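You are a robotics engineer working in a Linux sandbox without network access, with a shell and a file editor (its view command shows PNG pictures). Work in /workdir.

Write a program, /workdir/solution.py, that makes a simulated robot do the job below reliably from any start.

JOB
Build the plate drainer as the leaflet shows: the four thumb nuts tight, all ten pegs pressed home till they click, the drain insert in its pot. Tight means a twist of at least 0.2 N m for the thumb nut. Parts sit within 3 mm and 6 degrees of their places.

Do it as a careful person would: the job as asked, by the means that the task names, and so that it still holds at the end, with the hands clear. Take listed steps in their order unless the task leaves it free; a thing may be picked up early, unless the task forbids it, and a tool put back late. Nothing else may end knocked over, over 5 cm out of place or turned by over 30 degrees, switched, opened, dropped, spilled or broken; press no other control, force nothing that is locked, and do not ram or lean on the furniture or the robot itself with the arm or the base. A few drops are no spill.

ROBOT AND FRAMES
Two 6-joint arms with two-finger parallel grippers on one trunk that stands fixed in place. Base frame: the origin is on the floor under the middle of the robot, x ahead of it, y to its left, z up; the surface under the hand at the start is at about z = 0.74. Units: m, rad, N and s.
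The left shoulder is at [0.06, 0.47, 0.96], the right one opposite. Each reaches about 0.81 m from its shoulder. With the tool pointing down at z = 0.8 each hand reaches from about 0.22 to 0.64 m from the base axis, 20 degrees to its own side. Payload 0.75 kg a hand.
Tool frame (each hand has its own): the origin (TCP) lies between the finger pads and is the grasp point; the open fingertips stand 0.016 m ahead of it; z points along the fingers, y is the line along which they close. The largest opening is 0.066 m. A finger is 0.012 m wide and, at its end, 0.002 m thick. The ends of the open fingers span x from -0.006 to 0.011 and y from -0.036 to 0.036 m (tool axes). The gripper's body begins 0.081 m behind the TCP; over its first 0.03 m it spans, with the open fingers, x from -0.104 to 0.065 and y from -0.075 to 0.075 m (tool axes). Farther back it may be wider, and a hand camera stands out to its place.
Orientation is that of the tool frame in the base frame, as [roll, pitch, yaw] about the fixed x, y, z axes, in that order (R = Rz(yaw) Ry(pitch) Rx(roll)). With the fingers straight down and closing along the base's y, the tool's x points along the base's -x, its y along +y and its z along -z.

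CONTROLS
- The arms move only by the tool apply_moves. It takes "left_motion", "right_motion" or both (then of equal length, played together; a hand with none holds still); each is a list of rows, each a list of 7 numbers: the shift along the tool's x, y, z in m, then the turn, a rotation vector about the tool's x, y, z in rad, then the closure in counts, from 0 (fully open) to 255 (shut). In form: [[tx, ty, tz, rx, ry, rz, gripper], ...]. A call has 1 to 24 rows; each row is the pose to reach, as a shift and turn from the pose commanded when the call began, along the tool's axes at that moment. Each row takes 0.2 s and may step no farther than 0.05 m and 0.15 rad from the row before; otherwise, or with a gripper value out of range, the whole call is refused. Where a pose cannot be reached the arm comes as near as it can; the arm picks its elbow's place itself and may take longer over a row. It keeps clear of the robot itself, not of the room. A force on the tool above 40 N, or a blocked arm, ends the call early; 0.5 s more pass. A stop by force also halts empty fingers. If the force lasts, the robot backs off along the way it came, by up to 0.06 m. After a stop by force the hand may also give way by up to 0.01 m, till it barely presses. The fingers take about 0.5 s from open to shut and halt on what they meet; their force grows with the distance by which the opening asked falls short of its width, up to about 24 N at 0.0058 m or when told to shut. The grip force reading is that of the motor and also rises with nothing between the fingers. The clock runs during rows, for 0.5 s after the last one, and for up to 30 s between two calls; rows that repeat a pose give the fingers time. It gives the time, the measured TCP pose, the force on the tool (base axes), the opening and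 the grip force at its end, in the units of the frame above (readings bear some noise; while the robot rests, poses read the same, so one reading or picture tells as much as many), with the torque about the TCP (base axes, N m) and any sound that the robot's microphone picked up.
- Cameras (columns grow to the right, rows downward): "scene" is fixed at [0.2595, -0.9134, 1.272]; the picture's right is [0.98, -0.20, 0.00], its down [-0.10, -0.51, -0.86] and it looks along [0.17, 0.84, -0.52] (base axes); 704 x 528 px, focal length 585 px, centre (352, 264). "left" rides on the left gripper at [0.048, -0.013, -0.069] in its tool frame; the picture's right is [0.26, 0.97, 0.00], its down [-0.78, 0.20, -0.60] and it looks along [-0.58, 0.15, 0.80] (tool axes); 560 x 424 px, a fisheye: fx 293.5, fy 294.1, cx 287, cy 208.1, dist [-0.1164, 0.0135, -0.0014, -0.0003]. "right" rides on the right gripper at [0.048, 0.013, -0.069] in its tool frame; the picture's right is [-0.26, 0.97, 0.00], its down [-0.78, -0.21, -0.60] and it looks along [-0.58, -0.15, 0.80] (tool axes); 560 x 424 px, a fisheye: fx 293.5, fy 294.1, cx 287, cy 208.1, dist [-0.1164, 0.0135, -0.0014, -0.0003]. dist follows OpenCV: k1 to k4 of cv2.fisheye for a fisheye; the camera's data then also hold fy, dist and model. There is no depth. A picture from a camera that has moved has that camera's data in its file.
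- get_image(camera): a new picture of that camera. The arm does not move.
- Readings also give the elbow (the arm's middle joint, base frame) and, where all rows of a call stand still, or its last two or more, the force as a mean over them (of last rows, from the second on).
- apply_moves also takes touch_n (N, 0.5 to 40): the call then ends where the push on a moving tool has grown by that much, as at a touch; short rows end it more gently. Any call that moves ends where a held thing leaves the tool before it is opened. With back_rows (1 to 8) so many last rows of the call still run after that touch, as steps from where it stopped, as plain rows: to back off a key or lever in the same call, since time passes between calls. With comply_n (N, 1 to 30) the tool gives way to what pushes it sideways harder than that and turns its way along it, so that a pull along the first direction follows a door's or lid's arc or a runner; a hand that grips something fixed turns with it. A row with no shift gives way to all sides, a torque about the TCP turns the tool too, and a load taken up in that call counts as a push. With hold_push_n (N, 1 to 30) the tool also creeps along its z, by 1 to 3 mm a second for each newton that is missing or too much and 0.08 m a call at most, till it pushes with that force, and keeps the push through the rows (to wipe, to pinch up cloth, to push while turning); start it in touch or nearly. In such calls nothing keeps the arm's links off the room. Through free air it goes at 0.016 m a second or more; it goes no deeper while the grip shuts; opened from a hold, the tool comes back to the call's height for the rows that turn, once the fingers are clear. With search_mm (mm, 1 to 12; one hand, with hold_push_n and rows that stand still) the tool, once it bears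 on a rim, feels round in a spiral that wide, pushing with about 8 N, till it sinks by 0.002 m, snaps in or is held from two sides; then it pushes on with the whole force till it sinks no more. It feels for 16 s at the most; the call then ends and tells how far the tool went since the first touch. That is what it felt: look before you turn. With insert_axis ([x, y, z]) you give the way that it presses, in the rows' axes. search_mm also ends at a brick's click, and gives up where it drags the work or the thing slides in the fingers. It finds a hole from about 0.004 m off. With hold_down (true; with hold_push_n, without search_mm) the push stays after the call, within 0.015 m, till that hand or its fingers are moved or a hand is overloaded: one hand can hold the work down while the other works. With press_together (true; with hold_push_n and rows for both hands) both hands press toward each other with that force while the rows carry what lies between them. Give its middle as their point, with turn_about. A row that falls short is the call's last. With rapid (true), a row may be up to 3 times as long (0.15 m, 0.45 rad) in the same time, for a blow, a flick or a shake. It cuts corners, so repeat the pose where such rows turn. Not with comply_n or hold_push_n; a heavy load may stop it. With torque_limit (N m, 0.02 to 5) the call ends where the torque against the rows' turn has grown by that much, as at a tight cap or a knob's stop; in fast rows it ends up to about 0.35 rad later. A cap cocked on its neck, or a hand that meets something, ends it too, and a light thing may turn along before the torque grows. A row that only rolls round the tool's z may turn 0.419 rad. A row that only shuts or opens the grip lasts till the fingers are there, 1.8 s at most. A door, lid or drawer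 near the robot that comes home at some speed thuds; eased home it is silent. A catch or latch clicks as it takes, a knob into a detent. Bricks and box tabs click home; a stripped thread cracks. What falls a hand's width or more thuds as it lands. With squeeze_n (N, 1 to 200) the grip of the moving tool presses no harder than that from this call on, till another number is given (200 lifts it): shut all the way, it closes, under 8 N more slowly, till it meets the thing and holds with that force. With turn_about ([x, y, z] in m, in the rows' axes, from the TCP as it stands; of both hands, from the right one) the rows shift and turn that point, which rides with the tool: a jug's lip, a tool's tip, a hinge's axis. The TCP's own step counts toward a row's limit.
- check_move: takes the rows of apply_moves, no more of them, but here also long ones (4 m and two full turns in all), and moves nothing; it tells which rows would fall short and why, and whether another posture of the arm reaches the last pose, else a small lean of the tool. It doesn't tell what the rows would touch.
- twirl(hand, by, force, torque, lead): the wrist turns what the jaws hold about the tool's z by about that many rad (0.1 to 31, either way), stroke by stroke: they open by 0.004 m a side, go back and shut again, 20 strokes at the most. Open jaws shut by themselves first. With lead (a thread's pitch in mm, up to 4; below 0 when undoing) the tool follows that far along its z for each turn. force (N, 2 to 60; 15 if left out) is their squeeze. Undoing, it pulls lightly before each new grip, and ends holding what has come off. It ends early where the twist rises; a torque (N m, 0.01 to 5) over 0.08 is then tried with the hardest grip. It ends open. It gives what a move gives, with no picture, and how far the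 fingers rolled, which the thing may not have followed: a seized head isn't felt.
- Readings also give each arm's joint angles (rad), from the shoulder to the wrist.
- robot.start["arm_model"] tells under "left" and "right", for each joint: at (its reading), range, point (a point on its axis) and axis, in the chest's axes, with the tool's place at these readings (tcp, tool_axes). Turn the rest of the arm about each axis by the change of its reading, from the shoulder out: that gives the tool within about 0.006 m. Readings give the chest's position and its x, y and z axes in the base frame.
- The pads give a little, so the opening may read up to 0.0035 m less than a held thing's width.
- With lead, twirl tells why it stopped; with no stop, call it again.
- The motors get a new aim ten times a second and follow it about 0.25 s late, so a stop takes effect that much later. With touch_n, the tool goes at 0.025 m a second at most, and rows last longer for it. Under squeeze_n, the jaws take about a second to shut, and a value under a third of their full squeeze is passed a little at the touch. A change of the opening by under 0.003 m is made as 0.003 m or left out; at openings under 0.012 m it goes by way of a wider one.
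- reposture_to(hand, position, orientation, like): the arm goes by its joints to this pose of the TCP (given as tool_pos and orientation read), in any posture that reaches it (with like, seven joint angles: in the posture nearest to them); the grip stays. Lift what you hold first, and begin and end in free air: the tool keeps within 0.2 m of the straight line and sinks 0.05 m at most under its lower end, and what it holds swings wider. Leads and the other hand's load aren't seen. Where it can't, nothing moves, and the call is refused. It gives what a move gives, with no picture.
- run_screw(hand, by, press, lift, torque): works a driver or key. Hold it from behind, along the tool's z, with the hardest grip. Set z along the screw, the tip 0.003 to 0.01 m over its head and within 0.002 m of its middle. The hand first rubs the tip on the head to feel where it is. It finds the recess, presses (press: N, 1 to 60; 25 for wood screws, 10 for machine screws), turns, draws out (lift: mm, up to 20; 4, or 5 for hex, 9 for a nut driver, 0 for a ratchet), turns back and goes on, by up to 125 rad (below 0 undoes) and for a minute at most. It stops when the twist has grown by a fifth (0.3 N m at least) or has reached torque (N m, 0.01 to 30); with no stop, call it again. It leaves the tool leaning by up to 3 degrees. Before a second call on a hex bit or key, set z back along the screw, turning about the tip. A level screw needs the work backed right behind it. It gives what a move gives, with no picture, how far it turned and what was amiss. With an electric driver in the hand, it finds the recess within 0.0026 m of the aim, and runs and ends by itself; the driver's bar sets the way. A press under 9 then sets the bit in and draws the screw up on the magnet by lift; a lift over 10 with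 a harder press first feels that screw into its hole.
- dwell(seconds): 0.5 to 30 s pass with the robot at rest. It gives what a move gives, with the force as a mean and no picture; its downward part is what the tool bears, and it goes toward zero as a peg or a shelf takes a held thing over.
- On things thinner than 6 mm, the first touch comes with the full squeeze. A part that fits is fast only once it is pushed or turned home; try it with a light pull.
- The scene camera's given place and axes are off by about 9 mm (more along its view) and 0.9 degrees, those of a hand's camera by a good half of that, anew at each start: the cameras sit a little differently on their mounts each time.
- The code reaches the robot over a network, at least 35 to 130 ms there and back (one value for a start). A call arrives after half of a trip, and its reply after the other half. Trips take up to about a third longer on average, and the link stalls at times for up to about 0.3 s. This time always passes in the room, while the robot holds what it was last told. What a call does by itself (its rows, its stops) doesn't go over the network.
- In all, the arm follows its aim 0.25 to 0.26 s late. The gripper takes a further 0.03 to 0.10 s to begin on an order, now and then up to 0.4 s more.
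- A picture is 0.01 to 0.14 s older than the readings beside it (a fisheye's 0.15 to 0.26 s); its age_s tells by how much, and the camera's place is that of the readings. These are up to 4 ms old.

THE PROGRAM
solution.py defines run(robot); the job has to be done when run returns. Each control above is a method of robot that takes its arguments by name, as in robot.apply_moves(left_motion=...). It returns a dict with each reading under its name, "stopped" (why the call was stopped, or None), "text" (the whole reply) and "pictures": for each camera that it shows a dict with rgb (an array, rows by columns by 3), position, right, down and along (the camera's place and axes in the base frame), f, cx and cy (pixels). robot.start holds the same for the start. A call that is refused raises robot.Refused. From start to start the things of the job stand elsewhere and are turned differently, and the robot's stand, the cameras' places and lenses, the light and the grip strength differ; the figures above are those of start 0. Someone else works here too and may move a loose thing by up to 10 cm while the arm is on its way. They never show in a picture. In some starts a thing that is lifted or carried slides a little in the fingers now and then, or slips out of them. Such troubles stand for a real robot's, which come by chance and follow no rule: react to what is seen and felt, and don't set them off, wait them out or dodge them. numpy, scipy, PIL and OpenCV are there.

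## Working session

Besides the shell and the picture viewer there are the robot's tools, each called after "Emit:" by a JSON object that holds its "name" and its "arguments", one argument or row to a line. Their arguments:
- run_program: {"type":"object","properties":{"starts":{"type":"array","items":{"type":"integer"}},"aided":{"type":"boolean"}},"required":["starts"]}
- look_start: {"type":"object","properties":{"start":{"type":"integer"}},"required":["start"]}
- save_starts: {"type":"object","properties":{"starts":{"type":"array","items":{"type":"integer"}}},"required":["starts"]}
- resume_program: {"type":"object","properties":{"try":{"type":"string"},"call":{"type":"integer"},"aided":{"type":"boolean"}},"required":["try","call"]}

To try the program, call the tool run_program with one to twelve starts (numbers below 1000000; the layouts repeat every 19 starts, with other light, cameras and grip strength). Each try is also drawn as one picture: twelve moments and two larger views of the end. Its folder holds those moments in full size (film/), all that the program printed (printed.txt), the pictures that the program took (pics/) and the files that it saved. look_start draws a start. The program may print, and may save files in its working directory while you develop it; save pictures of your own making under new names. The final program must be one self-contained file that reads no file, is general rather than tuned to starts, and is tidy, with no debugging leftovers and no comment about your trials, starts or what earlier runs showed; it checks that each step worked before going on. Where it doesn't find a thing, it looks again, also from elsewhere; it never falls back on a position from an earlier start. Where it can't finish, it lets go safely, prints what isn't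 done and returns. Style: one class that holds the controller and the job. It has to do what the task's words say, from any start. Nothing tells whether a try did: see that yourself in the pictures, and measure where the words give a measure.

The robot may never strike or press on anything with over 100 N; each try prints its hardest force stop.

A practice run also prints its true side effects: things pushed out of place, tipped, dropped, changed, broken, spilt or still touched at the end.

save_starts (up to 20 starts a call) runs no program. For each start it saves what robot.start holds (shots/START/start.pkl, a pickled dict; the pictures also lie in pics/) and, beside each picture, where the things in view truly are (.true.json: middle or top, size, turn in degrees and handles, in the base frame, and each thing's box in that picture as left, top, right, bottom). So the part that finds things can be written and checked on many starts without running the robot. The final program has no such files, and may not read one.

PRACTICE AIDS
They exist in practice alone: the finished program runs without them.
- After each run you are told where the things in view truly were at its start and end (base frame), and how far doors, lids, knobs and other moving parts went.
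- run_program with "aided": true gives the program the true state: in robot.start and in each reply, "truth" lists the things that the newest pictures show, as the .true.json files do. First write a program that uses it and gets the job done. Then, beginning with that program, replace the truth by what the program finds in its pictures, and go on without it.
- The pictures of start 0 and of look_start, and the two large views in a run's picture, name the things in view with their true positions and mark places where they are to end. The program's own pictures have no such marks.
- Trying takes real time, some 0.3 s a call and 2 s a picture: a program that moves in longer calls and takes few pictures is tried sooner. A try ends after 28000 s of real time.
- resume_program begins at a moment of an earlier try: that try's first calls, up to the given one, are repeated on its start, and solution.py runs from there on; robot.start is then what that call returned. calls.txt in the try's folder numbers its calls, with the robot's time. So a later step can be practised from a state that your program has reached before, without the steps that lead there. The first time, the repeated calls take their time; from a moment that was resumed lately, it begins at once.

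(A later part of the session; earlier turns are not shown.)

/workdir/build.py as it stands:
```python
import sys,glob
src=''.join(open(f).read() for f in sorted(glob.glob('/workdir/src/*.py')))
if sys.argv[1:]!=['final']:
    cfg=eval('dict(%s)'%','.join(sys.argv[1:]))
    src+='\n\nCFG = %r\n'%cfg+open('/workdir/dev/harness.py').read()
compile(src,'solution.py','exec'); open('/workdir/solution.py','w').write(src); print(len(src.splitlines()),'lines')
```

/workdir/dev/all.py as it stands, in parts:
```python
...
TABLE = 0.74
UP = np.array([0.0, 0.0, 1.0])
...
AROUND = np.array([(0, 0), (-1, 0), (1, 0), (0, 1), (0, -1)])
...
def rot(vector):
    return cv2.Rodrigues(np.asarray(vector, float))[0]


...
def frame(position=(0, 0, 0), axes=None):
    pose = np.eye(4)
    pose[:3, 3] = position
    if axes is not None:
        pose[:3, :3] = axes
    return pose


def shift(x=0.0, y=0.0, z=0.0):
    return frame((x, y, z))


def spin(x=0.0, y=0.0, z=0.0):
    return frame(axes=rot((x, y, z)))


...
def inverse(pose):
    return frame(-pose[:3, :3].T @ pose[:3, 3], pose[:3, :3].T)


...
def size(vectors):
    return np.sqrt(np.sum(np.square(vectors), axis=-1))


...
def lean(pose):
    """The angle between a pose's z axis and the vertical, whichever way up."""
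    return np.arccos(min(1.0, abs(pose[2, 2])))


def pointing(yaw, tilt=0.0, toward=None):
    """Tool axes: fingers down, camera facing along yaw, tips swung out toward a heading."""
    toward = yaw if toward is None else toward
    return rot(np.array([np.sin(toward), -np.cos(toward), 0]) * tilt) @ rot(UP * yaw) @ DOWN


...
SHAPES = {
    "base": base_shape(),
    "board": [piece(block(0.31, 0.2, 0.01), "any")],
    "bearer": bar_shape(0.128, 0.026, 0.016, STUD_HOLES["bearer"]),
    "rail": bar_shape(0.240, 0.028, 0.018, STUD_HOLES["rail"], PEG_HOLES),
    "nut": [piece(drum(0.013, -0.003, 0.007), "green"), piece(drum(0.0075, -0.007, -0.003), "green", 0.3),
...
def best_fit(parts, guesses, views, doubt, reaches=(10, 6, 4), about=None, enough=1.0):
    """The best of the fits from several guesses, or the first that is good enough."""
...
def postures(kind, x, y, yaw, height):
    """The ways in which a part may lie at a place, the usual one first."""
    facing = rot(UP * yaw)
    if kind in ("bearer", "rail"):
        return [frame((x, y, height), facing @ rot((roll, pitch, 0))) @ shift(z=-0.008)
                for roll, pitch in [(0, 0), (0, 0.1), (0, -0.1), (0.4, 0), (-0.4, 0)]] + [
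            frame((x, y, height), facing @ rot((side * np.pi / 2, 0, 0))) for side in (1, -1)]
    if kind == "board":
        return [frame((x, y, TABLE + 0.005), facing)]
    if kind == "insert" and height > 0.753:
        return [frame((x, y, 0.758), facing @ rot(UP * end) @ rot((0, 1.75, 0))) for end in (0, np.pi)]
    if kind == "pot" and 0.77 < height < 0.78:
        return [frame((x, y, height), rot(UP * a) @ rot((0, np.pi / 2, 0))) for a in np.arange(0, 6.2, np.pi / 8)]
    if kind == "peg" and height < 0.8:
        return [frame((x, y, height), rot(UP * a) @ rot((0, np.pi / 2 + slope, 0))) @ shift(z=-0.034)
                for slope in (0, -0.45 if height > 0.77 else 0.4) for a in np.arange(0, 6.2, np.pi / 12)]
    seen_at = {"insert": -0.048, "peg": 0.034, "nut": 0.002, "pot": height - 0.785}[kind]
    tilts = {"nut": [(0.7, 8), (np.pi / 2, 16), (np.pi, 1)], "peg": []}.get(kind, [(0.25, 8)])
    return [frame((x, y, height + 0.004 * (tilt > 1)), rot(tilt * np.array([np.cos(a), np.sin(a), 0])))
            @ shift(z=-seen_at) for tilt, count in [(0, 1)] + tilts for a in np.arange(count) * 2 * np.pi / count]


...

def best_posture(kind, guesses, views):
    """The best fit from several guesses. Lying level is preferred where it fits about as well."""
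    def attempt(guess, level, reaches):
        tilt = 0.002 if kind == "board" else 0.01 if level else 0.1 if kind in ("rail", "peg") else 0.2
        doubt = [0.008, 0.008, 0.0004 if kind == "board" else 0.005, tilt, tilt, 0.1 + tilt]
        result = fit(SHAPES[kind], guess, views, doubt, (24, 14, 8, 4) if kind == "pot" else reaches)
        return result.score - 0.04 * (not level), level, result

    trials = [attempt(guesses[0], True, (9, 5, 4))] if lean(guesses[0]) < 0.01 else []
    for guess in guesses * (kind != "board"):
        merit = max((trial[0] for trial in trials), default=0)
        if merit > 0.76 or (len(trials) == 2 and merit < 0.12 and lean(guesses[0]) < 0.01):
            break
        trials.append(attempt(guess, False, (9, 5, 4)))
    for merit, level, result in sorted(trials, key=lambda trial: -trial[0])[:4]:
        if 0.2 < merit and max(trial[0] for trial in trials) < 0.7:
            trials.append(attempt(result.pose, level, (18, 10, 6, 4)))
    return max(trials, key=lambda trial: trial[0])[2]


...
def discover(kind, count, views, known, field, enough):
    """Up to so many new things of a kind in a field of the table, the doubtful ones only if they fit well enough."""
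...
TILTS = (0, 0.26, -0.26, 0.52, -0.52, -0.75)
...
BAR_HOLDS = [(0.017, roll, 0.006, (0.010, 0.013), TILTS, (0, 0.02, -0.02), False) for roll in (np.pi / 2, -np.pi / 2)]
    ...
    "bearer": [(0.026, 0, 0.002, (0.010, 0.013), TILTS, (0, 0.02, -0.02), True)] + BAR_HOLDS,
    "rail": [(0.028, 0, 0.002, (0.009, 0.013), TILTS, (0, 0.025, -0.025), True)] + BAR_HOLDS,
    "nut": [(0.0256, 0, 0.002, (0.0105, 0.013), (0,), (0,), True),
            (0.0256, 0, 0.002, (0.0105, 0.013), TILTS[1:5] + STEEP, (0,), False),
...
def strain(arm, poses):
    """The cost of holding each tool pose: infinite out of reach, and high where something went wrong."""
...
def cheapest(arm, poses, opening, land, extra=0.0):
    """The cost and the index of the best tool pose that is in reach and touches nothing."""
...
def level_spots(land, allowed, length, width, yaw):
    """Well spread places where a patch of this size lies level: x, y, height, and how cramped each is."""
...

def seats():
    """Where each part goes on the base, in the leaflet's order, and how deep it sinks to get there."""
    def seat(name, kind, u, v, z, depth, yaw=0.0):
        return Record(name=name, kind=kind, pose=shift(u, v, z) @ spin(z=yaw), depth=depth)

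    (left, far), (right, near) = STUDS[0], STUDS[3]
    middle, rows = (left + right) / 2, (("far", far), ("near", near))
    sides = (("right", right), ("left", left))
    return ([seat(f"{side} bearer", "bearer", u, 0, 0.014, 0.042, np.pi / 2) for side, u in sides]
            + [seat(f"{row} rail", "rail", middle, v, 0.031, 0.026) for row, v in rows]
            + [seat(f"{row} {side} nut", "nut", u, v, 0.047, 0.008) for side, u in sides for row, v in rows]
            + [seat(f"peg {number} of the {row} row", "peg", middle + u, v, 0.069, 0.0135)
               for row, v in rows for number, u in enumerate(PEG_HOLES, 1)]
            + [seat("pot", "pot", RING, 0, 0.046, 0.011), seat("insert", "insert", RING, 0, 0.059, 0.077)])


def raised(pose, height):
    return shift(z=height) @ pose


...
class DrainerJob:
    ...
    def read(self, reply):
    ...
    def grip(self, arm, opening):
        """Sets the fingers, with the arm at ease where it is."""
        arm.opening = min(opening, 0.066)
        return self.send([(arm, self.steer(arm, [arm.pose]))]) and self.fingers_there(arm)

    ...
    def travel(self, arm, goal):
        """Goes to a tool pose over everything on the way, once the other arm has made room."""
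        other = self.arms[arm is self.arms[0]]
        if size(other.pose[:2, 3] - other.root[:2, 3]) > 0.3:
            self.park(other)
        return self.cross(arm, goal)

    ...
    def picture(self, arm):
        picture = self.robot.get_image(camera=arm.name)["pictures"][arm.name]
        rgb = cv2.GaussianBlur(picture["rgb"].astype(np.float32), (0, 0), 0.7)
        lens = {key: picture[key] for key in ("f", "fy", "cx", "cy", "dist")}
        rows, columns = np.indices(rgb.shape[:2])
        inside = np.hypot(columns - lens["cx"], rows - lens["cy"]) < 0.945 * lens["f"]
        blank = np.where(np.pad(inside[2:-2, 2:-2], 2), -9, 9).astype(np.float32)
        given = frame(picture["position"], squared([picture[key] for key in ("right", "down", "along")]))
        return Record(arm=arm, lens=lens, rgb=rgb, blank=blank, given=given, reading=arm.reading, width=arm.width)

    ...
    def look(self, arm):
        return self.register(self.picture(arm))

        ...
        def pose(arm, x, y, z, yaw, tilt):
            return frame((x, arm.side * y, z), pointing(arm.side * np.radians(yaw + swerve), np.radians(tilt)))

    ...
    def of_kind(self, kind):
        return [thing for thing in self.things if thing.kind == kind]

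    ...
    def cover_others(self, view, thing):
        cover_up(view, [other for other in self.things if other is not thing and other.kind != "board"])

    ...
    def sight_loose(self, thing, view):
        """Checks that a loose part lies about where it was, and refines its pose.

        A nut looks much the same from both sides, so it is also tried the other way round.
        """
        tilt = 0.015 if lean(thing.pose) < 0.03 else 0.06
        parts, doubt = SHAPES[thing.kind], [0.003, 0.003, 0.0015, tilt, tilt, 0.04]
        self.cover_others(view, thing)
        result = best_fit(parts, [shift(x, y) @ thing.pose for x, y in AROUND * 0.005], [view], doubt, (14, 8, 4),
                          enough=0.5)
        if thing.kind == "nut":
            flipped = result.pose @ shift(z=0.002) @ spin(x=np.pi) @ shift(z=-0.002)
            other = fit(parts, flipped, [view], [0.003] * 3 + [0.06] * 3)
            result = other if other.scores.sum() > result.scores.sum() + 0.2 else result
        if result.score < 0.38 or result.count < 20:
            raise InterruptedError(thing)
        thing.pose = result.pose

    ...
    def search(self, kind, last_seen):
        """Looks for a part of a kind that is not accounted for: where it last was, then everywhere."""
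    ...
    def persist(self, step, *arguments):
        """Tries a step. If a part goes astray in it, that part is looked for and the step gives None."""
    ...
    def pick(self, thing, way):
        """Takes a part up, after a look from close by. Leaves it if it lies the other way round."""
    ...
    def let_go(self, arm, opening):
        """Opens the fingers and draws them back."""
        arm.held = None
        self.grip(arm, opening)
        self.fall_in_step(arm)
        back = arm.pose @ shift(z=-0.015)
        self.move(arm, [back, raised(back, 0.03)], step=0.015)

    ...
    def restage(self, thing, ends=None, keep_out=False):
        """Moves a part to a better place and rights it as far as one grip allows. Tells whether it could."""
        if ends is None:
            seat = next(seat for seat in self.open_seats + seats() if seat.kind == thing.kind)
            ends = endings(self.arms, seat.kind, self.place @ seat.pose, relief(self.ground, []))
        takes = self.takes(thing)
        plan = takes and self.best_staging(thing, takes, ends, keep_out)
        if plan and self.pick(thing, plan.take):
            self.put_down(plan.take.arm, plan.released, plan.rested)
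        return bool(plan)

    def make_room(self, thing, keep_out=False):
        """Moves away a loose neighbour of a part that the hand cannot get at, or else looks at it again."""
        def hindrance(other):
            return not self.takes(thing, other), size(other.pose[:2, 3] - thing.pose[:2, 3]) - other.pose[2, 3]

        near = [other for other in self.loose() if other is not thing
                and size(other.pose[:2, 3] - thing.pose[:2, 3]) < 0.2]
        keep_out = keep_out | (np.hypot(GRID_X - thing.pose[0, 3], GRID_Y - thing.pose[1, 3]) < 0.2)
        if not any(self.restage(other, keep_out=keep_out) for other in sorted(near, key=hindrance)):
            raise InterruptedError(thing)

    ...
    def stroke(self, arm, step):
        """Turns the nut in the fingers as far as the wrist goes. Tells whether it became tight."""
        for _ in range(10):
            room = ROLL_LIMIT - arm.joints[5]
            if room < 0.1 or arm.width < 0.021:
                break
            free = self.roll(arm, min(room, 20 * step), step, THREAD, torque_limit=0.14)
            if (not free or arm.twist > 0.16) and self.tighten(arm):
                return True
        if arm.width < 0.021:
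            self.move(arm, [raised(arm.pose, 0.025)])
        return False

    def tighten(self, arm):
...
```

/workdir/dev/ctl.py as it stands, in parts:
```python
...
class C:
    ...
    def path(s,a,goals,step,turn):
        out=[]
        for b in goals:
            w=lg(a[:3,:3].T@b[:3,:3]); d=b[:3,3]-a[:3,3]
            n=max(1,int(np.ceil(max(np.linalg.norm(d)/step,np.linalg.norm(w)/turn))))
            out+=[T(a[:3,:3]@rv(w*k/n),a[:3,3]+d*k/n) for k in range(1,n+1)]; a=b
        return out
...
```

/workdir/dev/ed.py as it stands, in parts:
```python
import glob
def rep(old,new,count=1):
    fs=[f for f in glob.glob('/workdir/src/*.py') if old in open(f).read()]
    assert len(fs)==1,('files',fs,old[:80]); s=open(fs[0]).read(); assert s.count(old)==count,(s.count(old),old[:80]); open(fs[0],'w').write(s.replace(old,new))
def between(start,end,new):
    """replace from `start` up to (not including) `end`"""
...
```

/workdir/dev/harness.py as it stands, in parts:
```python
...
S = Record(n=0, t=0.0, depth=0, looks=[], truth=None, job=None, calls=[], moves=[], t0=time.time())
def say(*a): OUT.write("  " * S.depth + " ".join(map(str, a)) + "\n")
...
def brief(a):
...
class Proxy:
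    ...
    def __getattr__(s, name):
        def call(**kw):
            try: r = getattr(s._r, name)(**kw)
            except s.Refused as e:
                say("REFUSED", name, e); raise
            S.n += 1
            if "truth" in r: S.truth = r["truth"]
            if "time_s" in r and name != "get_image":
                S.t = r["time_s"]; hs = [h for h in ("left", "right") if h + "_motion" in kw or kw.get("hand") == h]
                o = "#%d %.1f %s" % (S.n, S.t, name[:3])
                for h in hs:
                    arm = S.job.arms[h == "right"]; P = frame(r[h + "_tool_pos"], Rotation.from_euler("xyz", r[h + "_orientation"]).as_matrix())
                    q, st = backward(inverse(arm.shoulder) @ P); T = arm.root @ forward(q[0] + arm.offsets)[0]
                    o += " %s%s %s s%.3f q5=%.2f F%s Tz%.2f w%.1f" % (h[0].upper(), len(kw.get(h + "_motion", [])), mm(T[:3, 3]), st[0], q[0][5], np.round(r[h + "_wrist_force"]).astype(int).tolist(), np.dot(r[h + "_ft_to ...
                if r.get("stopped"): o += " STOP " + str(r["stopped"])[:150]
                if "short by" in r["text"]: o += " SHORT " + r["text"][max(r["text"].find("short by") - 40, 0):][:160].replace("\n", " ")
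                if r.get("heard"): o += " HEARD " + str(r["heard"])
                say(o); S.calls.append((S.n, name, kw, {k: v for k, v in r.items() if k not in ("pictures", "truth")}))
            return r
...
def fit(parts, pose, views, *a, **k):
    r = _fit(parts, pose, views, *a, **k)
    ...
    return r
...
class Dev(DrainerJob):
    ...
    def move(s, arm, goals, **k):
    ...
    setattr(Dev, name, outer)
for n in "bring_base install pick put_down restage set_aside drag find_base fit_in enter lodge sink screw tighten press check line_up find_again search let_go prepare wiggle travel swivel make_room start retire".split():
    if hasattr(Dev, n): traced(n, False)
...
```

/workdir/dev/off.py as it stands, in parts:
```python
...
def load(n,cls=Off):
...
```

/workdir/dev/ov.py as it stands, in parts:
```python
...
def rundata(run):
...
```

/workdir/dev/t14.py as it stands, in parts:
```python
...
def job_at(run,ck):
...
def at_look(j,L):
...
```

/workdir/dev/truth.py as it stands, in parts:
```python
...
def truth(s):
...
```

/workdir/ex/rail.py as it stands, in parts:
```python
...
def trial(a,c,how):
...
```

```bash
cd /workdir && cat > dev/t37.py <<'EOF'
import re,sys,glob,pickle
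for run in sys.argv[1:]:
  for d in sorted(glob.glob(f'/workdir/runs/{run}*')):
    calls={n:r for n,_,_,r in pickle.load(open(d+'/looks.pkl','rb'))['calls']}
    print('==',d.split('/')[-1]); on=False; last=None; free=[]
    for l in open(d+'/log.txt'):
        m=re.search(r'#(\d+) \S+ app ([LR])(\d+) .*q5=(\S+) F\[.*, (-?\d+)\] Tz(\S+) w(\S+)',l)
        if '> screw' in l: name=' '.join(l.split()[-3:-1]); free=[]
        if m and int(m[3]) in (15,16,17) and float(m[4])>2.7: free.append(-float(m[6]))
        if '> tighten' in l: on=True; o='%-10s #%s %s g%.0f free %.2f q%.1f:'%(name,last[1],last[2],calls[int(last[1])][('left' if last[2]=='L' else 'right')+'_grasp_force'],sum(free)/max(len(free),1),float(last[4]))
        elif '< tighten' in l: on=False; print(o,l.split()[-1])
        elif on and m: o+=' %02d/%s'%(round(-100*float(m[6])),m[7][1:])
        if m: last=m
EOF
./py dev/t37.py 049 047 046
```

```text
== 049_start47
far right  #272 R g33 free 0.04 q-1.8: 31/4.4 33/4.4 True
near right #344 R g33 free 0.03 q-1.8: 24/5.5 24/5.5 13/5.5 15/5.2 09/4.4 23/4.1 33/4.1 33/4.1 True
far left   #449 L g33 free 0.06 q-1.7: 30/4.1 36/4.1 True
near left  #538 L g33 free -0.00 q-1.5: 26/5.5 22/5.5 04/5.2 04/4.8 False
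near left  #543 L g33 free -0.00 q-1.2: 25/4.1 33/4.1 35/4.1 True
== 049_start50
far right  #280 R g33 free 0.03 q-1.0: 27/4.1 30/4.1 30/4.1 True
near right #357 R g33 free 0.01 q-1.7: 23/5.5 18/5.5 19/5.2 10/5.2 00/4.4 False
near right #363 R g27 free 0.01 q-1.4: 25/4.1 30/4.1 30/4.1 True
far left   #454 L g33 free 0.01 q-1.7: 17/4.1 19/4.1 23/4.1 27/4.1 29/4.1 29/4.1 26/4.1 35/4.1 36/4.1 True
near left  #549 L g33 free 0.06 q-1.3: 25/4.1 27/4.1 37/4.1 30/4.1 36/4.1 True
== 049_start53
far right  #297 R g25 free 0.02 q-1.7: 25/5.5 29/5.5 33/5.5 True
near right #373 R g25 free 0.06 q-1.5: 18/4.2 19/4.2 25/4.2 27/4.2 30/4.2 28/4.2 37/4.2 True
far left   #466 L g25 free 0.06 q-1.7: 34/5.6 28/5.6 31/5.7 True
near left  #559 L g25 free 0.01 q-1.6: 28/5.6 32/5.6 30/5.7 True
== 049_start56
far right  #391 R g23 free 0.05 q-1.1: 34/4.0 33/4.0 True
near right #466 R g23 free 0.05 q-1.4: 26/4.3 28/4.0 28/4.0 31/4.0 32/4.0 True
far left   #558 L g23 free 0.03 q-1.6: 07/5.3 -2/4.5 False
far left   #561 L g23 free 0.03 q-1.1: 29/4.0 30/4.0 31/4.0 True
near left  #654 L g22 free 0.03 q-1.4: 16/4.0 18/4.0 23/4.3 25/4.3 24/4.3 24/4.5 25/4.5 26/4.8 28/5.0 11/4.8 01/4.0 False
near left  #666 L g23 free 0.03 q-0.5: False
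== 047_start44
far right  #288 R g32 free 0.07 q-1.8: 24/5.7 24/5.7 27/5.7 30/5.7 29/5.7 27/5.7 36/5.9 True
near right #367 R g32 free 0.02 q-1.7: 12/5.9 20/5.9 26/5.9 28/5.9 19/5.7 13/5.5 09/5.2 14/4.8 13/4.3 23/4.0 30/4.0 34/4.0 36/4.0 True
far left   #464 L g32 free 0.06 q-1.8: 26/5.9 24/5.9 32/5.9 25/5.9 25/5.9 26/5.7 25/5.5 20/5.3 06/4.9 04/4.3 False
far left   #475 L g26 free 0.06 q-1.2: 31/4.0 35/4.1 True
near left  #576 L g32 free 0.03 q-1.6: 09/4.0 09/4.0 False
near left  #579 L g32 free 0.03 q-1.1: 33/4.0 37/4.0 True
== 047_start45
far right  #231 R g30 free 0.05 q-1.8: 26/5.7 22/5.7 16/5.6 13/5.2 04/4.7 15/4.3 29/4.1 32/4.1 35/4.1 True
near right #312 R g30 free 0.04 q-1.5: 25/3.9 27/3.9 31/3.9 28/3.9 34/3.9 True
far left   #400 L g30 free 0.03 q-1.8: 23/5.0 26/5.0 30/5.0 38/5.0 True
near left  #490 L g30 free 0.00 q-1.6: 16/4.1 21/4.1 24/4.1 28/3.9 30/3.9 36/3.9 True
== 047_start48
far right  #352 R g24 free 0.05 q-1.2: 25/4.1 25/4.1 30/4.1 33/4.1 34/4.1 True
near right #425 R g29 free 0.04 q0.8: 07/4.0 02/4.0 False
near right #448 R g29 free 0.04 q-1.4: 29/4.0 26/4.0 30/4.0 34/4.0 True
far left   #538 L g29 free 0.04 q-2.0: 26/4.2 27/4.2 36/4.2 37/4.2 True
near left  #732 L g30 free 0.02 q-1.5: 10/4.2 17/4.1 14/4.1 29/4.1 20/4.0 21/4.0 28/4.0 29/4.0 35/4.0 36/4.0 True
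== 047_start51
far right  #264 R g25 free 0.02 q-1.8: 23/4.1 22/4.1 20/4.1 28/4.1 29/4.1 31/4.1 38/4.1 True
near right #345 R g26 free 0.04 q-0.6: 29/4.1 26/4.1 31/4.1 38/4.1 True
far left   #464 L g22 free 0.07 q-1.8: 25/4.1 26/4.1 33/4.1 38/4.1 True
near left  #562 L g26 free 0.04 q-1.7: 25/4.1 32/4.1 32/4.1 True
== 046_start52
far right  #271 R g31 free 0.05 q0.0: 18/4.0 26/4.0 32/4.0 32/4.0 True
near right #349 R g31 free 0.05 q-1.3: 28/4.1 31/4.1 30/4.1 True
far left   #435 L g31 free 0.04 q-1.9: 18/5.8 26/5.8 24/5.9 22/5.8 19/5.7 12/5.5 09/5.2 False
far left   #443 L g31 free 0.04 q-1.3: 36/4.0 38/4.0 True
near left  #543 L g31 free 0.03 q-1.7: 30/5.8 24/5.7 24/5.6 12/5.4 00/4.8 02/4.3 False
near left  #550 L g31 free 0.03 q-1.3: 27/4.0 31/4.0 37/4.0 True
== 046_start54
far right  #265 R g28 free 0.04 q-1.3: 27/4.0 33/4.0 36/4.0 True
near right #349 R g31 free 0.07 q-0.8: 16/4.0 21/4.0 29/4.0 25/4.0 33/4.0 30/4.0 True
far left   #444 L g31 free 0.05 q-1.4: 18/4.0 17/4.0 19/4.0 23/4.0 32/4.0 32/4.0 34/4.0 True
== 046_start55
far right  #236 R g27 free 0.08 q-1.3: 24/4.0 28/4.0 27/4.0 34/4.0 31/4.0 True
near right #309 R g27 free 0.03 q-1.8: 25/4.0 24/4.0 32/4.0 33/4.0 True
far left   #397 L g26 free 0.05 q-1.6: 08/5.6 05/5.0 False
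far left   #400 L g26 free 0.05 q-1.2: 28/4.0 30/4.0 33/4.0 True
near left  #501 L g26 free 0.01 q-1.2: 31/4.0 34/4.0 True
== 046_start59
far right  #348 R g21 free 0.02 q-1.4: 23/4.1 18/4.1 28/4.1 30/4.1 31/4.1 32/4.3 True
near right #429 R g25 free 0.05 q-1.4: 05/5.2 -4/4.7 False
near right #432 R g25 free 0.05 q-1.1: 25/4.1 29/4.1 27/4.1 32/4.1 35/4.1 True
far left   #527 L g24 free 0.03 q-1.4: 12/4.1 14/4.1 15/4.1 16/4.1 20/4.1 25/4.1 27/4.1 31/4.1 28/4.1 33/4.3 True
near left  #624 L g25 free 0.02 q-1.2: 27/4.1 31/4.1 31/4.1 34/4.1 True
```

```bash
cd /workdir && cat > dev/e1.py <<'EOF'
exec(open('/workdir/dev/ed.py').read())
rep('''        return [frame((x, y, height), facing @ rot((roll, pitch, 0))) @ shift(z=-0.008)
                for roll, pitch in [(0, 0), (0, 0.1), (0, -0.1), (0.4, 0), (-0.4, 0)]] + [
            frame((x, y, height), facing @ rot((side * np.pi / 2, 0, 0))) for side in (1, -1)]
''','''        return [frame((x, y, height), facing @ rot((roll, pitch, 0))) @ shift(z=-0.008) @ spin(x=over)
                for roll, pitch in [(0, 0), (0, 0.1), (0, -0.1), (0.4, 0), (-0.4, 0)]
                for over in (0, np.pi)[:1 + (kind == "rail")]] + [
            frame((x, y, height), facing @ rot((side * np.pi / 2, 0, 0))) for side in (1, -1)]
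''')
rep('''def best_posture(kind, guesses, views):''','''def either_way(kind, result, views):
    """A nut or a rail looks much the same from both sides, so a fit of it is also tried the other way round."""
    def merit(some):
        return some.scores.sum() - 0.7 * (kind == "rail" and some.pose[2, 2] > 0.5)

    if kind not in ("nut", "rail"):
        return result
    middle = shift(z=0.002 * (kind == "nut"))
    other = fit(SHAPES[kind], result.pose @ middle @ spin(x=np.pi) @ inverse(middle), views, [0.003] * 3 + [0.06] * 3)
    return other if merit(other) > merit(result) + 0.2 else result


def best_posture(kind, guesses, views):''')
rep('''    return max(trials, key=lambda trial: trial[0])[2]
''','''    return either_way(kind, max(trials, key=lambda trial: trial[0])[2], views)
''')
between('''        """Checks that a loose part lies about where it was''','''        if result.score < 0.38 or result.count < 20''','''        """Checks that a loose part lies about where it was, and refines its pose."""
        tilt = 0.015 if lean(thing.pose) < 0.03 else 0.06
        self.cover_others(view, thing)
        result = best_fit(SHAPES[thing.kind], [shift(x, y) @ thing.pose for x, y in AROUND * 0.005], [view],
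                          [0.003, 0.003, 0.0015, tilt, tilt, 0.04], (14, 8, 4), enough=0.5)
        result = either_way(thing.kind, result, [view])
''')
rep('''        if arm.width < 0.021:
            self.move(arm, [raised(arm.pose, 0.025)])
        return False
''','''        if arm.width < 0.021:
            self.let_go(arm, 0.046)
        return False
''')
rep('''        picture = self.robot.get_image(camera=arm.name)["pictures"][arm.name]
''','''        reply = self.robot.get_image(camera=arm.name)
        self.heard += str(reply.get("heard", ""))
        picture = reply["pictures"][arm.name]
''')
EOF
python3 dev/e1.py
python3 - <<'EOF'
p='/workdir/dev/harness.py'; s=open(p).read()
s=s.replace('''            if "time_s" in r and name != "get_image":''','''            if name == "get_image" and (r.get("heard") or "heard" in r["text"]): say("#%d image HEARD" % S.n, r.get("heard"), r["text"][-200:])
            if name == "get_image" and not getattr(S, "shown", 0): S.shown = 1; say("image keys", list(r), repr(r["text"][:300]))
            if "time_s" in r and name != "get_image":''').replace("make_room start retire","make_room start retire turn_over")
open(p,'w').write(s)
EOF
cat > dev/t38.py <<'EOF'
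exec(open('/workdir/dev/t14.py').read().split("if __name__")[0])
D=rundata('049_start56'); j=job_at('049_start56',157)
for ns in ((178,180,182),(202,204,206),(240,242,244)):
    V=[at_look(j,D['by'][n])[1] for n in ns]; t0=time.time()
    print(ns,[(t.pose[:3,3],t.pose[:3,2]) for t in discover('rail',1,V,j.things,j.ground<TABLE+.04,.56)],time.time()-t0)
# all close looks at loose rails and nuts: does the verdict flip?
for run in sorted(os.path.basename(p) for p in glob.glob('/workdir/runs/04[679]_start*')):
    D=rundata(run); j=job_at(run,sorted(int(os.path.basename(p)[:-4]) for p in glob.glob(f'/workdir/runs/{run}/ck/*'))[1]); o=run
    for L in D['looks']:
        if 'things' not in L or L['held'] or not L['fits'] or L['fits'][0]['kind']!='rail' or len(L['fits'])>6: continue
        arm,v=at_look(j,L); t=min(j.of_kind('rail'),key=lambda t:size(t.pose[:3,3]-L['fits'][0]['guess'][:3,3]))
        if t.seat: continue
        j.cover_others(v,t); r=fit(SHAPES['rail'],max(L['fits'],key=lambda f:f['score'])['pose'],[v],[.003]*3+[.06]*3); q=fit(SHAPES['rail'],r.pose@spin(x=np.pi),[v],[.003]*3+[.06]*3)
        o+=' #%d z%.1f %.1f/%.1f'%(L['n'],r.pose[2,2],r.scores.sum(),q.scores.sum())
    print(o)
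EOF
./py dev/t38.py
```

```text
(178, 180, 182) [(array([0.4943, 0.1296, 0.7573]), array([-0.0164,  0.0631, -0.9979]))] 0.6705102920532227
(202, 204, 206) [(array([0.4828, 0.1299, 0.7563]), array([-0.001 ,  0.0458, -0.999 ]))] 1.6379683017730713
(240, 242, 244) [(array([0.4828, 0.1295, 0.7565]), array([-0.0294,  0.0454, -0.9985]))] 0.2455604076385498
046_start52 #131 z1.0 5.5/1.7 #144 z1.0 5.5/1.7 #187 z1.0 6.5/1.7
046_start54 #142 z1.0 5.7/1.8 #179 z1.0 5.7/1.8
046_start55 #127 z1.0 6.6/1.9 #158 z1.0 5.7/1.8
046_start59 #145 z1.0 5.6/1.8 #254 z1.0 5.6/1.7
047_start44 #155 z1.0 5.5/1.7 #185 z1.0 5.6/1.8
047_start45 #125 z1.0 5.7/1.8 #149 z1.0 6.6/1.7
047_start48 #126 z1.0 6.4/1.7 #141 z1.0 5.4/1.7 #163 z1.0 6.4/1.7
047_start51 #127 z1.0 5.6/1.7 #146 z1.0 5.6/1.8 #160 z1.0 5.6/1.8 #174 z1.0 5.7/1.8
049_start47 #151 z1.0 6.4/1.7 #189 z1.0 6.4/1.7
049_start50 #156 z1.0 5.4/1.7 #191 z1.0 6.5/1.7
049_start53 #181 z1.0 5.6/1.8 #205 z1.0 6.5/1.7
049_start56 #139 z1.0 6.7/1.9 #159 z1.0 5.7/1.8 #185 z-0.1 0.4/0.4 #223 z-0.3 0.4/0.4 #304 z1.0 1.9/1.9
```

```bash
cd /workdir && cat > dev/e1.py <<'EOF'
exec(open('/workdir/dev/ed.py').read())
rep('some.scores.sum() - 0.7 * (kind == "rail" and some.pose[2, 2] > 0.5)','some.scores.sum() - (kind == "rail" and some.pose[2, 2] > 0.5)')
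rep('''    "rail": [(0.028, 0, 0.002, (0.009, 0.013), TILTS, (0, 0.025, -0.025), True)] + BAR_HOLDS,
''','''    "rail": [(0.028, 0, 0.002, (0.009, 0.013), TILTS, (0, 0.025, -0.025), True),
             (0.028, np.pi, 0.002, (0.009, 0.013), TILTS[:5], (0.104, -0.104), False)] + BAR_HOLDS,
''')
EOF
python3 dev/e1.py
cat > ex/flip0.py <<'EOF'
S.n=182; job.read(job.robot.start); job.field=job.ground<TABLE+.04
for a in job.arms: a.command=a.reading; a.in_step=False; a.opening=0.066
rail=[t for t in job.of_kind('rail') if not t.seat][0]; job.things=[t for t in job.things if t is not rail]
job.search('rail',np.array([.49,.13,.76])); rail=job.things[-1]
def tr(tag):
    job.robot.get_image(camera='scene')
    say(tag,[(t['name'],t.get('middle'),t.get('turn')) for t in S.truth if 'rail' in str(t.get('name'))] if S.truth else None)
takes=job.takes(rail)
for w in takes: say(brief(w),(rail.pose@w.tool)[:3,3])
w=[w for w in takes if w.grip.tilt==0][0]; arm=w.arm
say(S.truth and S.truth[0])
job.pick(rail,w); tr('picked'); job.look(arm)
for h in (.05,.08,.12):
    job.move(arm,[raised(arm.pose,h)]); tr('up'); job.look(arm)
EOF
python3 build.py "resume='/workdir/runs/049_start56/ck/157.pkl'" "script='/workdir/ex/flip0.py'"
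```

```text
2184 lines
```

Emit:
{"name": "resume_program", "arguments": {
  "try": "049_start56",
  "call": 182,
  "aided": true
}}

```text
start 56: the program ran to its end; ended at 326 s after 25 calls; force stops 0; side effects: drainer rail0 is still touched; picture: runs/050_start56/film.png
truly, at the start (base frame, m): drainer base middle [0.545, -0.038, 0.764], turned -88.0 degrees; short bearer middle [0.445, 0.391, 0.753], turned -14.0 degrees; peg rail middle [0.486, 0.265, 0.759], turned 4.0 degrees; short bearer middle [0.324, 0.128, 0.754], turned -100.0 degrees; peg rail middle [0.485, 0.313, 0.759], turned -178.0 degrees; cutlery pot middle [0.301, -0.32, 0.785], turned 0.0 degrees; drain insert middle [0.632, -0.336, 0.8], turned 75.0 degrees; thumb nut middle [0.317, -0.159, 0.747], turned -148.0 degrees; thumb nut middle [0.334, -0.213, 0.747], turned -128.0 degrees; thumb nut middle [0.335, -0.416, 0.757], turned -80.0 degrees; thumb nut middle [0.411, -0.49, 0.747], turned 127.0 degrees; plate peg middle [0.425, -0.279, 0.792], turned -90.0 degrees; plate peg middle [0.425, -0.317, 0.792], turned -90.0 degrees; plate peg middle [0.425, -0.355, 0.792], turned -90.0 degrees; plate peg middle [0.425, -0.393, 0.792], turned -90.0 degrees; plate peg middle [0.425, -0.431, 0.792], turned -90.0 degrees
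truly, at the end (base frame, m): drainer base middle [0.385, -0.021, 0.764], turned -90.0 degrees; short bearer middle [0.385, 0.121, 0.754], turned -180.0 degrees; peg rail middle [0.491, 0.137, 1.022], turned -87.0 degrees; short bearer middle [0.384, -0.087, 0.754], turned 180.0 degrees; peg rail middle [0.43, 0.017, 0.771], turned -90.0 degrees; cutlery pot middle [0.301, -0.32, 0.785], turned 0.0 degrees; drain insert middle [0.632, -0.336, 0.8], turned 75.0 degrees; thumb nut middle [0.561, -0.31, 0.757], turned 123.0 degrees; thumb nut middle [0.334, -0.213, 0.747], turned -128.0 degrees; thumb nut middle [0.335, -0.416, 0.757], turned -80.0 degrees; thumb nut middle [0.411, -0.49, 0.747], turned 127.0 degrees; plate peg middle [0.425, -0.279, 0.792], turned -90.0 degrees; plate peg middle [0.425, -0.317, 0.792], turned -90.0 degrees; plate peg middle [0.425, -0.355, 0.792], turned -90.0 degrees; plate peg middle [0.425, -0.393, 0.792], turned -90.0 degrees; plate peg middle [0.425, -0.431, 0.792], turned -90.0 degrees
calls 207 sim 326 wall 398
```

```bash
cd /workdir && grep -v "^ *e(" runs/050_start56/log.txt | cut -c1-330; ls runs/050_start56/pics | tail -8
```

```text
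> search rail [0.49 0.13 0.76]
  > travel left (490.0,130.0,900.0)l11
    #183 292.6 rep L0 (404.9,58.4,900.8) s0.517 q5=-1.55 F[-4, 4, -3] Tz-0.01 w66.0
    #184 297.3 app L20 (475.0,116.6,899.8) s0.525 q5=0.90 F[-8, 8, -1] Tz0.01 w66.0
    #185 299.5 app L8 (489.8,130.6,899.3) s0.527 q5=1.45 F[-10, 8, -2] Tz-0.07 w66.0
  < travel True
  image keys ['stopped', 'text', 'taken', 'truth', 'pictures'] 'taken'
  look #186
  > travel left (490.0,130.0,900.0)l11
    #187 303.9 app L18 (490.2,129.3,900.7) s0.527 q5=-0.05 F[6, -5, -2] Tz0.05 w66.0
  < travel True
  look #188
  > travel left (490.0,130.0,900.0)l11
    #189 308.2 app L18 (490.5,129.7,901.0) s0.527 q5=-1.55 F[5, -4, 0] Tz-0.01 w66.0
  < travel True
  look #190
< search None
left a0.00 r3.1 o46 c2.8 [0.4885 0.2385 0.7725]
left a-0.26 r3.1 o46 c3.0 [0.4886 0.236  0.7731]
left a0.26 r3.1 o46 c3.1 [0.4883 0.2408 0.7713]
left a0.52 r3.1 o46 c3.5 [0.4881 0.2426 0.7695]
left a-0.52 r3.1 o46 c4.1 [0.4888 0.2335 0.7731]
right a0.52 r3.1 o46 c6.9 [0.501  0.0172 0.7622]
right a-0.52 r3.1 o46 c7.7 [0.5005 0.0261 0.7632]
right a0.26 r3.1 o46 c9.7 [0.4994 0.021  0.7606]
{'name': 'drainer base', 'centre': [0.385, -0.021, 0.764], 'size': [0.335, 0.17, 0.049], 'yaw': -90.0, 'tilt': 0, 'foot_top_z': [0.74, 0.789]}
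> pick rail@(494.9,131.4,756.4) l3 left a0.00 r3.1 o46 c2.8
  > travel left (488.5,238.5,814.5)l3
    #191 311.9 app L13 (486.4,239.8,811.9) s0.500 q5=-2.21 F[-3, 1, 3] Tz-0.01 w66.0
  < travel True
  look #192
  - sight_loose rail@(494.9,131.4,756.4) l3 = None [2 fits s0.81 n112 d(0.0,-1.3,0.1) r(20.4,-17.6,1.5)]
  #193 313.0 app L2 (488.7,236.2,804.6) s0.499 q5=-2.24 F[3, -1, 3] Tz-0.00 w46.0
  #194 314.4 app L4 (487.5,237.4,773.9) s0.496 q5=-2.25 F[2, 0, 3] Tz0.02 w46.0
  #195 315.8 app L1 (487.1,237.7,773.9) s0.496 q5=-2.25 F[-4, 3, 0] Tz-0.01 w27.8
  #196 317.4 app L5 (485.7,239.0,796.5) s0.497 q5=-2.25 F[-1, 0, -7] Tz-0.01 w27.8
< pick True
picked [('peg rail', None, None), ('peg rail', None, None)]
look #198
#199 319.6 app L7 (484.3,240.3,844.1) s0.503 q5=-2.23 F[-2, 1, -6] Tz0.01 w27.8
up [('peg rail', None, None), ('peg rail', None, None)]
look #201
#202 322.2 app L9 (483.1,240.5,921.7) s0.522 q5=-2.21 F[-1, 0, -7] Tz0.03 w27.8
up [('peg rail', None, None), ('peg rail', None, None)]
look #204
#205 325.8 app L14 (482.7,241.6,1040.6) s0.570 q5=-2.19 F[-14, 8, -8] Tz-0.04 w27.8
up [('peg rail', None, None), ('peg rail', None, None)]
look #207
237_scene.json
237_scene.png
238_left.json
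238_left.png
240_scene.json
240_scene.png
241_left.json
241_left.png
```

```bash
cd /workdir && cat > dev/e1.py <<'EOF'
exec(open('/workdir/dev/ed.py').read())
rep('''        reply = self.robot.get_image(camera=arm.name)
        self.heard += str(reply.get("heard", ""))
        picture = reply["pictures"][arm.name]
''','''        picture = self.robot.get_image(camera=arm.name)["pictures"][arm.name]
''')
rep('TILTS[:5], (0.104, -0.104), False)','TILTS[:5], (0.104,), False)')
rep('''

def seats():''','''
# The tool's way, over the middle of a free lane, in turning a rail end over end.
VAULT = np.array([frame((0, 0, 0.27), pointing(0)), frame((0.135, 0, 0.26), pointing(0, 0.55))]
                 + [frame((0.135 - 0.245 * np.sin(a), 0, 0.021 + 0.214 * np.cos(a)), pointing(0, 0.55 * np.cos(a)))
                    for a in np.linspace(0, np.pi / 2, 10)])


def seats():''')
rep('''        takes = self.takes(thing)
        plan = takes and self.best_staging''','''        takes = self.takes(thing)
        if thing.kind == "rail" and thing.pose[2, 2] < -0.5:
            return any(self.turn_over(thing, take, keep_out) for take in takes)
        plan = takes and self.best_staging''')
rep('''    def make_room(self''','''    def turn_over(self, rail, take, keep_out):
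        """Turns a rail that lies on its back end over end. Tells whether there was room for that.

        Held lightly by one end it hangs down; the other end is then set down, and the hand backs off in an arc.
        """
        arm, land = take.arm, self.land(rail)
        spots = np.array([(*spot, yaw) for yaw in np.arange(-1.5, 1.6, 0.25)
                          for spot in level_spots(land, self.allowed & ~np.bool_(keep_out), 0.26, 0.05, yaw)])
        if not len(spots):
            return False
        lanes = np.array([frame(spot[:3], rot(UP * spot[4])) for spot in spots])
        cost, index = cheapest(arm, lanes @ VAULT[-1], 0.046, land,
                               spots[:, 3] + sum(strain(arm, lanes @ pose) for pose in VAULT[:2]))
        if cost < np.inf and self.pick(rail, take):
            self.travel(arm, lanes[index] @ VAULT[0])
            try:
                self.play([(arm, np.zeros((10, 6)))], squeeze_n=3)
                self.move(arm, lanes[index] @ VAULT[1:], step=0.015)
            finally:
                self.play([(arm, np.zeros((1, 6)))], squeeze_n=200)
            rail.pose = lanes[index] @ shift(z=0.009)
            self.let_go(arm, 0.046)
            self.sight_loose(rail, self.look(arm))
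        return cost < np.inf

    def make_room(self''')
EOF
python3 dev/e1.py
cat > ex/flip0.py <<'EOF'
S.n=182; job.read(job.robot.start); job.field=job.ground<TABLE+.04
for a in job.arms: a.command=a.reading; a.in_step=False; a.opening=0.066
rail=[t for t in job.of_kind('rail') if not t.seat][0]; job.things=[t for t in job.things if t is not rail]
job.search('rail',np.array([.49,.13,.76])); rail=job.things[-1]
def tr(tag):
    job.robot.get_image(camera='scene')
    say(tag,[(t['centre'],t['yaw'],t['tilt']) for t in S.truth if 'rail' in str(t.get('name'))] if S.truth else None)
_play=job.play
def play(rows,**k):
    r=_play(rows,**k); tr('   truth'); return r
job.play=play
say(job.persist(job.restage,rail))
say([brief(t) for t in job.of_kind('rail')],[t.pose[2,2] for t in job.of_kind('rail')])
EOF
python3 build.py "resume='/workdir/runs/049_start56/ck/157.pkl'" "script='/workdir/ex/flip0.py'"
```

```text
2214 lines
```

Emit:
{"name": "resume_program", "arguments": {
  "try": "049_start56",
  "call": 182,
  "aided": true
}}

```text
start 56: the program ran to its end; ended at 340 s after 34 calls; force stops 0; side effects: none; picture: runs/051_start56/film.png
truly, at the start (base frame, m): drainer base middle [0.545, -0.038, 0.764], turned -88.0 degrees; short bearer middle [0.445, 0.391, 0.753], turned -14.0 degrees; peg rail middle [0.486, 0.265, 0.759], turned 4.0 degrees; short bearer middle [0.324, 0.128, 0.754], turned -100.0 degrees; peg rail middle [0.485, 0.313, 0.759], turned -178.0 degrees; cutlery pot middle [0.301, -0.32, 0.785], turned 0.0 degrees; drain insert middle [0.632, -0.336, 0.8], turned 75.0 degrees; thumb nut middle [0.317, -0.159, 0.747], turned -148.0 degrees; thumb nut middle [0.334, -0.213, 0.747], turned -128.0 degrees; thumb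 nut middle [0.335, -0.416, 0.757], turned -80.0 degrees; thumb nut middle [0.411, -0.49, 0.747], turned 127.0 degrees; plate peg middle [0.425, -0.279, 0.792], turned -90.0 degrees; plate peg middle [0.425, -0.317, 0.792], turned -90.0 degrees; plate peg middle [0.425, -0.355, 0.792], turned -90.0 degrees; plate peg middle [0.425, -0.393, 0.792], turned -90.0 degrees; plate peg middle [0.425, -0.431, 0.792], turned -90.0 degrees
truly, at the end (base frame, m): drainer base middle [0.385, -0.021, 0.764], turned -90.0 degrees; short bearer middle [0.385, 0.121, 0.754], turned -180.0 degrees; peg rail middle [0.328, 0.453, 0.749], turned 0.0 degrees; short bearer middle [0.384, -0.087, 0.754], turned 180.0 degrees; peg rail middle [0.43, 0.017, 0.771], turned -90.0 degrees; cutlery pot middle [0.301, -0.32, 0.785], turned 0.0 degrees; drain insert middle [0.632, -0.336, 0.8], turned 75.0 degrees; thumb nut middle [0.561, -0.31, 0.757], turned 123.0 degrees; thumb nut middle [0.334, -0.213, 0.747], turned -128.0 degrees; thumb nut middle [0.335, -0.416, 0.757], turned -80.0 degrees; thumb nut middle [0.411, -0.49, 0.747], turned 127.0 degrees; plate peg middle [0.425, -0.279, 0.792], turned -90.0 degrees; plate peg middle [0.425, -0.317, 0.792], turned -90.0 degrees; plate peg middle [0.425, -0.355, 0.792], turned -90.0 degrees; plate peg middle [0.425, -0.393, 0.792], turned -90.0 degrees; plate peg middle [0.425, -0.431, 0.792], turned -90.0 degrees
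calls 216 sim 340 wall 71
```

```bash
cd /workdir && grep -v "^ *e(" runs/051_start56/log.txt | sed -n '14,200p' | cut -c1-230
```

```text
    #189 308.2 app L18 (490.9,130.1,901.0) s0.527 q5=-1.55 F[5, -5, 0] Tz0.01 w66.0
  < travel True
  look #190
< search None
> restage rail@(494.8,131.0,756.7) l3
  > turn_over rail@(494.8,131.0,756.7) l3 left a0.00 r3.1 o46 c2.8 False
    > pick rail@(494.8,131.0,756.7) l3 left a0.00 r3.1 o46 c2.8
      > travel left (488.4,238.2,815.0)l3
        #191 312.2 app L13 (487.1,239.1,813.2) s0.500 q5=-2.22 F[-1, 0, 3] Tz-0.01 w66.0
           truth [([0.498, 0.132, 0.757], -86.0, 176), ([0.43, 0.017, 0.771], -90.0, 0)]
      < travel True
      look #193
      - sight_loose rail@(494.8,131.0,756.7) l3 = None [2 fits s0.80 n113 d(0.1,-1.1,0.0) r(18.1,-13.5,1.9)]
      #194 313.4 app L2 (488.5,236.1,805.1) s0.500 q5=-2.24 F[2, -1, 3] Tz0.00 w46.0
         truth [([0.498, 0.132, 0.757], -86.0, 176), ([0.43, 0.017, 0.771], -90.0, 0)]
      #196 314.9 app L4 (487.6,237.2,774.0) s0.497 q5=-2.25 F[1, 1, 3] Tz0.02 w46.0
         truth [([0.498, 0.132, 0.757], -86.0, 176), ([0.43, 0.017, 0.771], -90.0, 0)]
      #198 315.9 app L1 (487.1,237.5,773.9) s0.497 q5=-2.25 F[-5, 4, -1] Tz-0.01 w27.8
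         truth [([0.498, 0.133, 0.757], -86.0, 176), ([0.43, 0.017, 0.771], -90.0, 0)]
      #200 317.6 app L5 (485.9,238.6,796.4) s0.499 q5=-2.25 F[-1, 0, -7] Tz-0.02 w27.8
         truth [([0.497, 0.134, 0.779], -86.0, 176), ([0.43, 0.017, 0.771], -90.0, 0)]
    < pick True
    > travel left (504.0,452.0,1010.0)l0
      #202 322.1 app L19 (503.0,451.9,1008.5) s0.508 q5=-0.10 F[13, -1, 1] Tz-0.03 w27.8
         truth [([0.399, 0.455, 0.999], 180.0, 179), ([0.43, 0.017, 0.771], -90.0, 0)]
    < travel True
    #204 324.5 app L10 (500.5,452.8,1009.4) s0.507 q5=-0.09 F[-5, 1, -3] Tz0.02 w10.7 STOP stopped in row 6 (left hand): the held thing left the tool; the commanded pose is now the measured one
    #205 325.3 app L1 (500.5,452.8,1009.5) s0.507 q5=-0.09 F[-5, 1, -2] Tz0.03 w0.0
       truth [([0.328, 0.453, 0.749], 0.0, 0), ([0.43, 0.017, 0.771], -90.0, 0)]
  < turn_over ASTRAY
< restage ASTRAY
> search rail [0.3915 0.4532 1.0004]
  > travel left (391.5,453.2,900.0)l11
    #207 326.2 rep L0 (500.5,452.7,1009.6) s0.507 q5=-0.09 F[0, 0, 0] Tz-0.01 w0.0
    #208 331.1 app L19 (391.5,453.1,898.3) s0.321 q5=1.45 F[3, -1, 3] Tz-0.03 w66.0
       truth [([0.328, 0.453, 0.749], 0.0, 0), ([0.43, 0.017, 0.771], -90.0, 0)]
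  < travel True
  look #210
  > travel left (391.5,453.2,900.0)l11
    #211 335.5 app L18 (391.6,452.2,901.0) s0.323 q5=-0.06 F[3, -1, -3] Tz-0.05 w66.0
       truth [([0.328, 0.453, 0.749], 0.0, 0), ([0.43, 0.017, 0.771], -90.0, 0)]
  < travel True
  look #213
  > travel left (391.5,453.2,900.0)l11
    #214 340.0 app L18 (391.9,454.5,899.9) s0.321 q5=-1.56 F[5, 1, 2] Tz-0.01 w66.0
       truth [([0.328, 0.453, 0.749], 0.0, 0), ([0.43, 0.017, 0.771], -90.0, 0)]
  < travel True
  look #216
< search None
None
['rail@(426.9,15.2,771.0) l0', 'rail@(323.8,451.1,749.2) l0'] [np.float64(1.0), np.float64(0.9999988852830745)]
```

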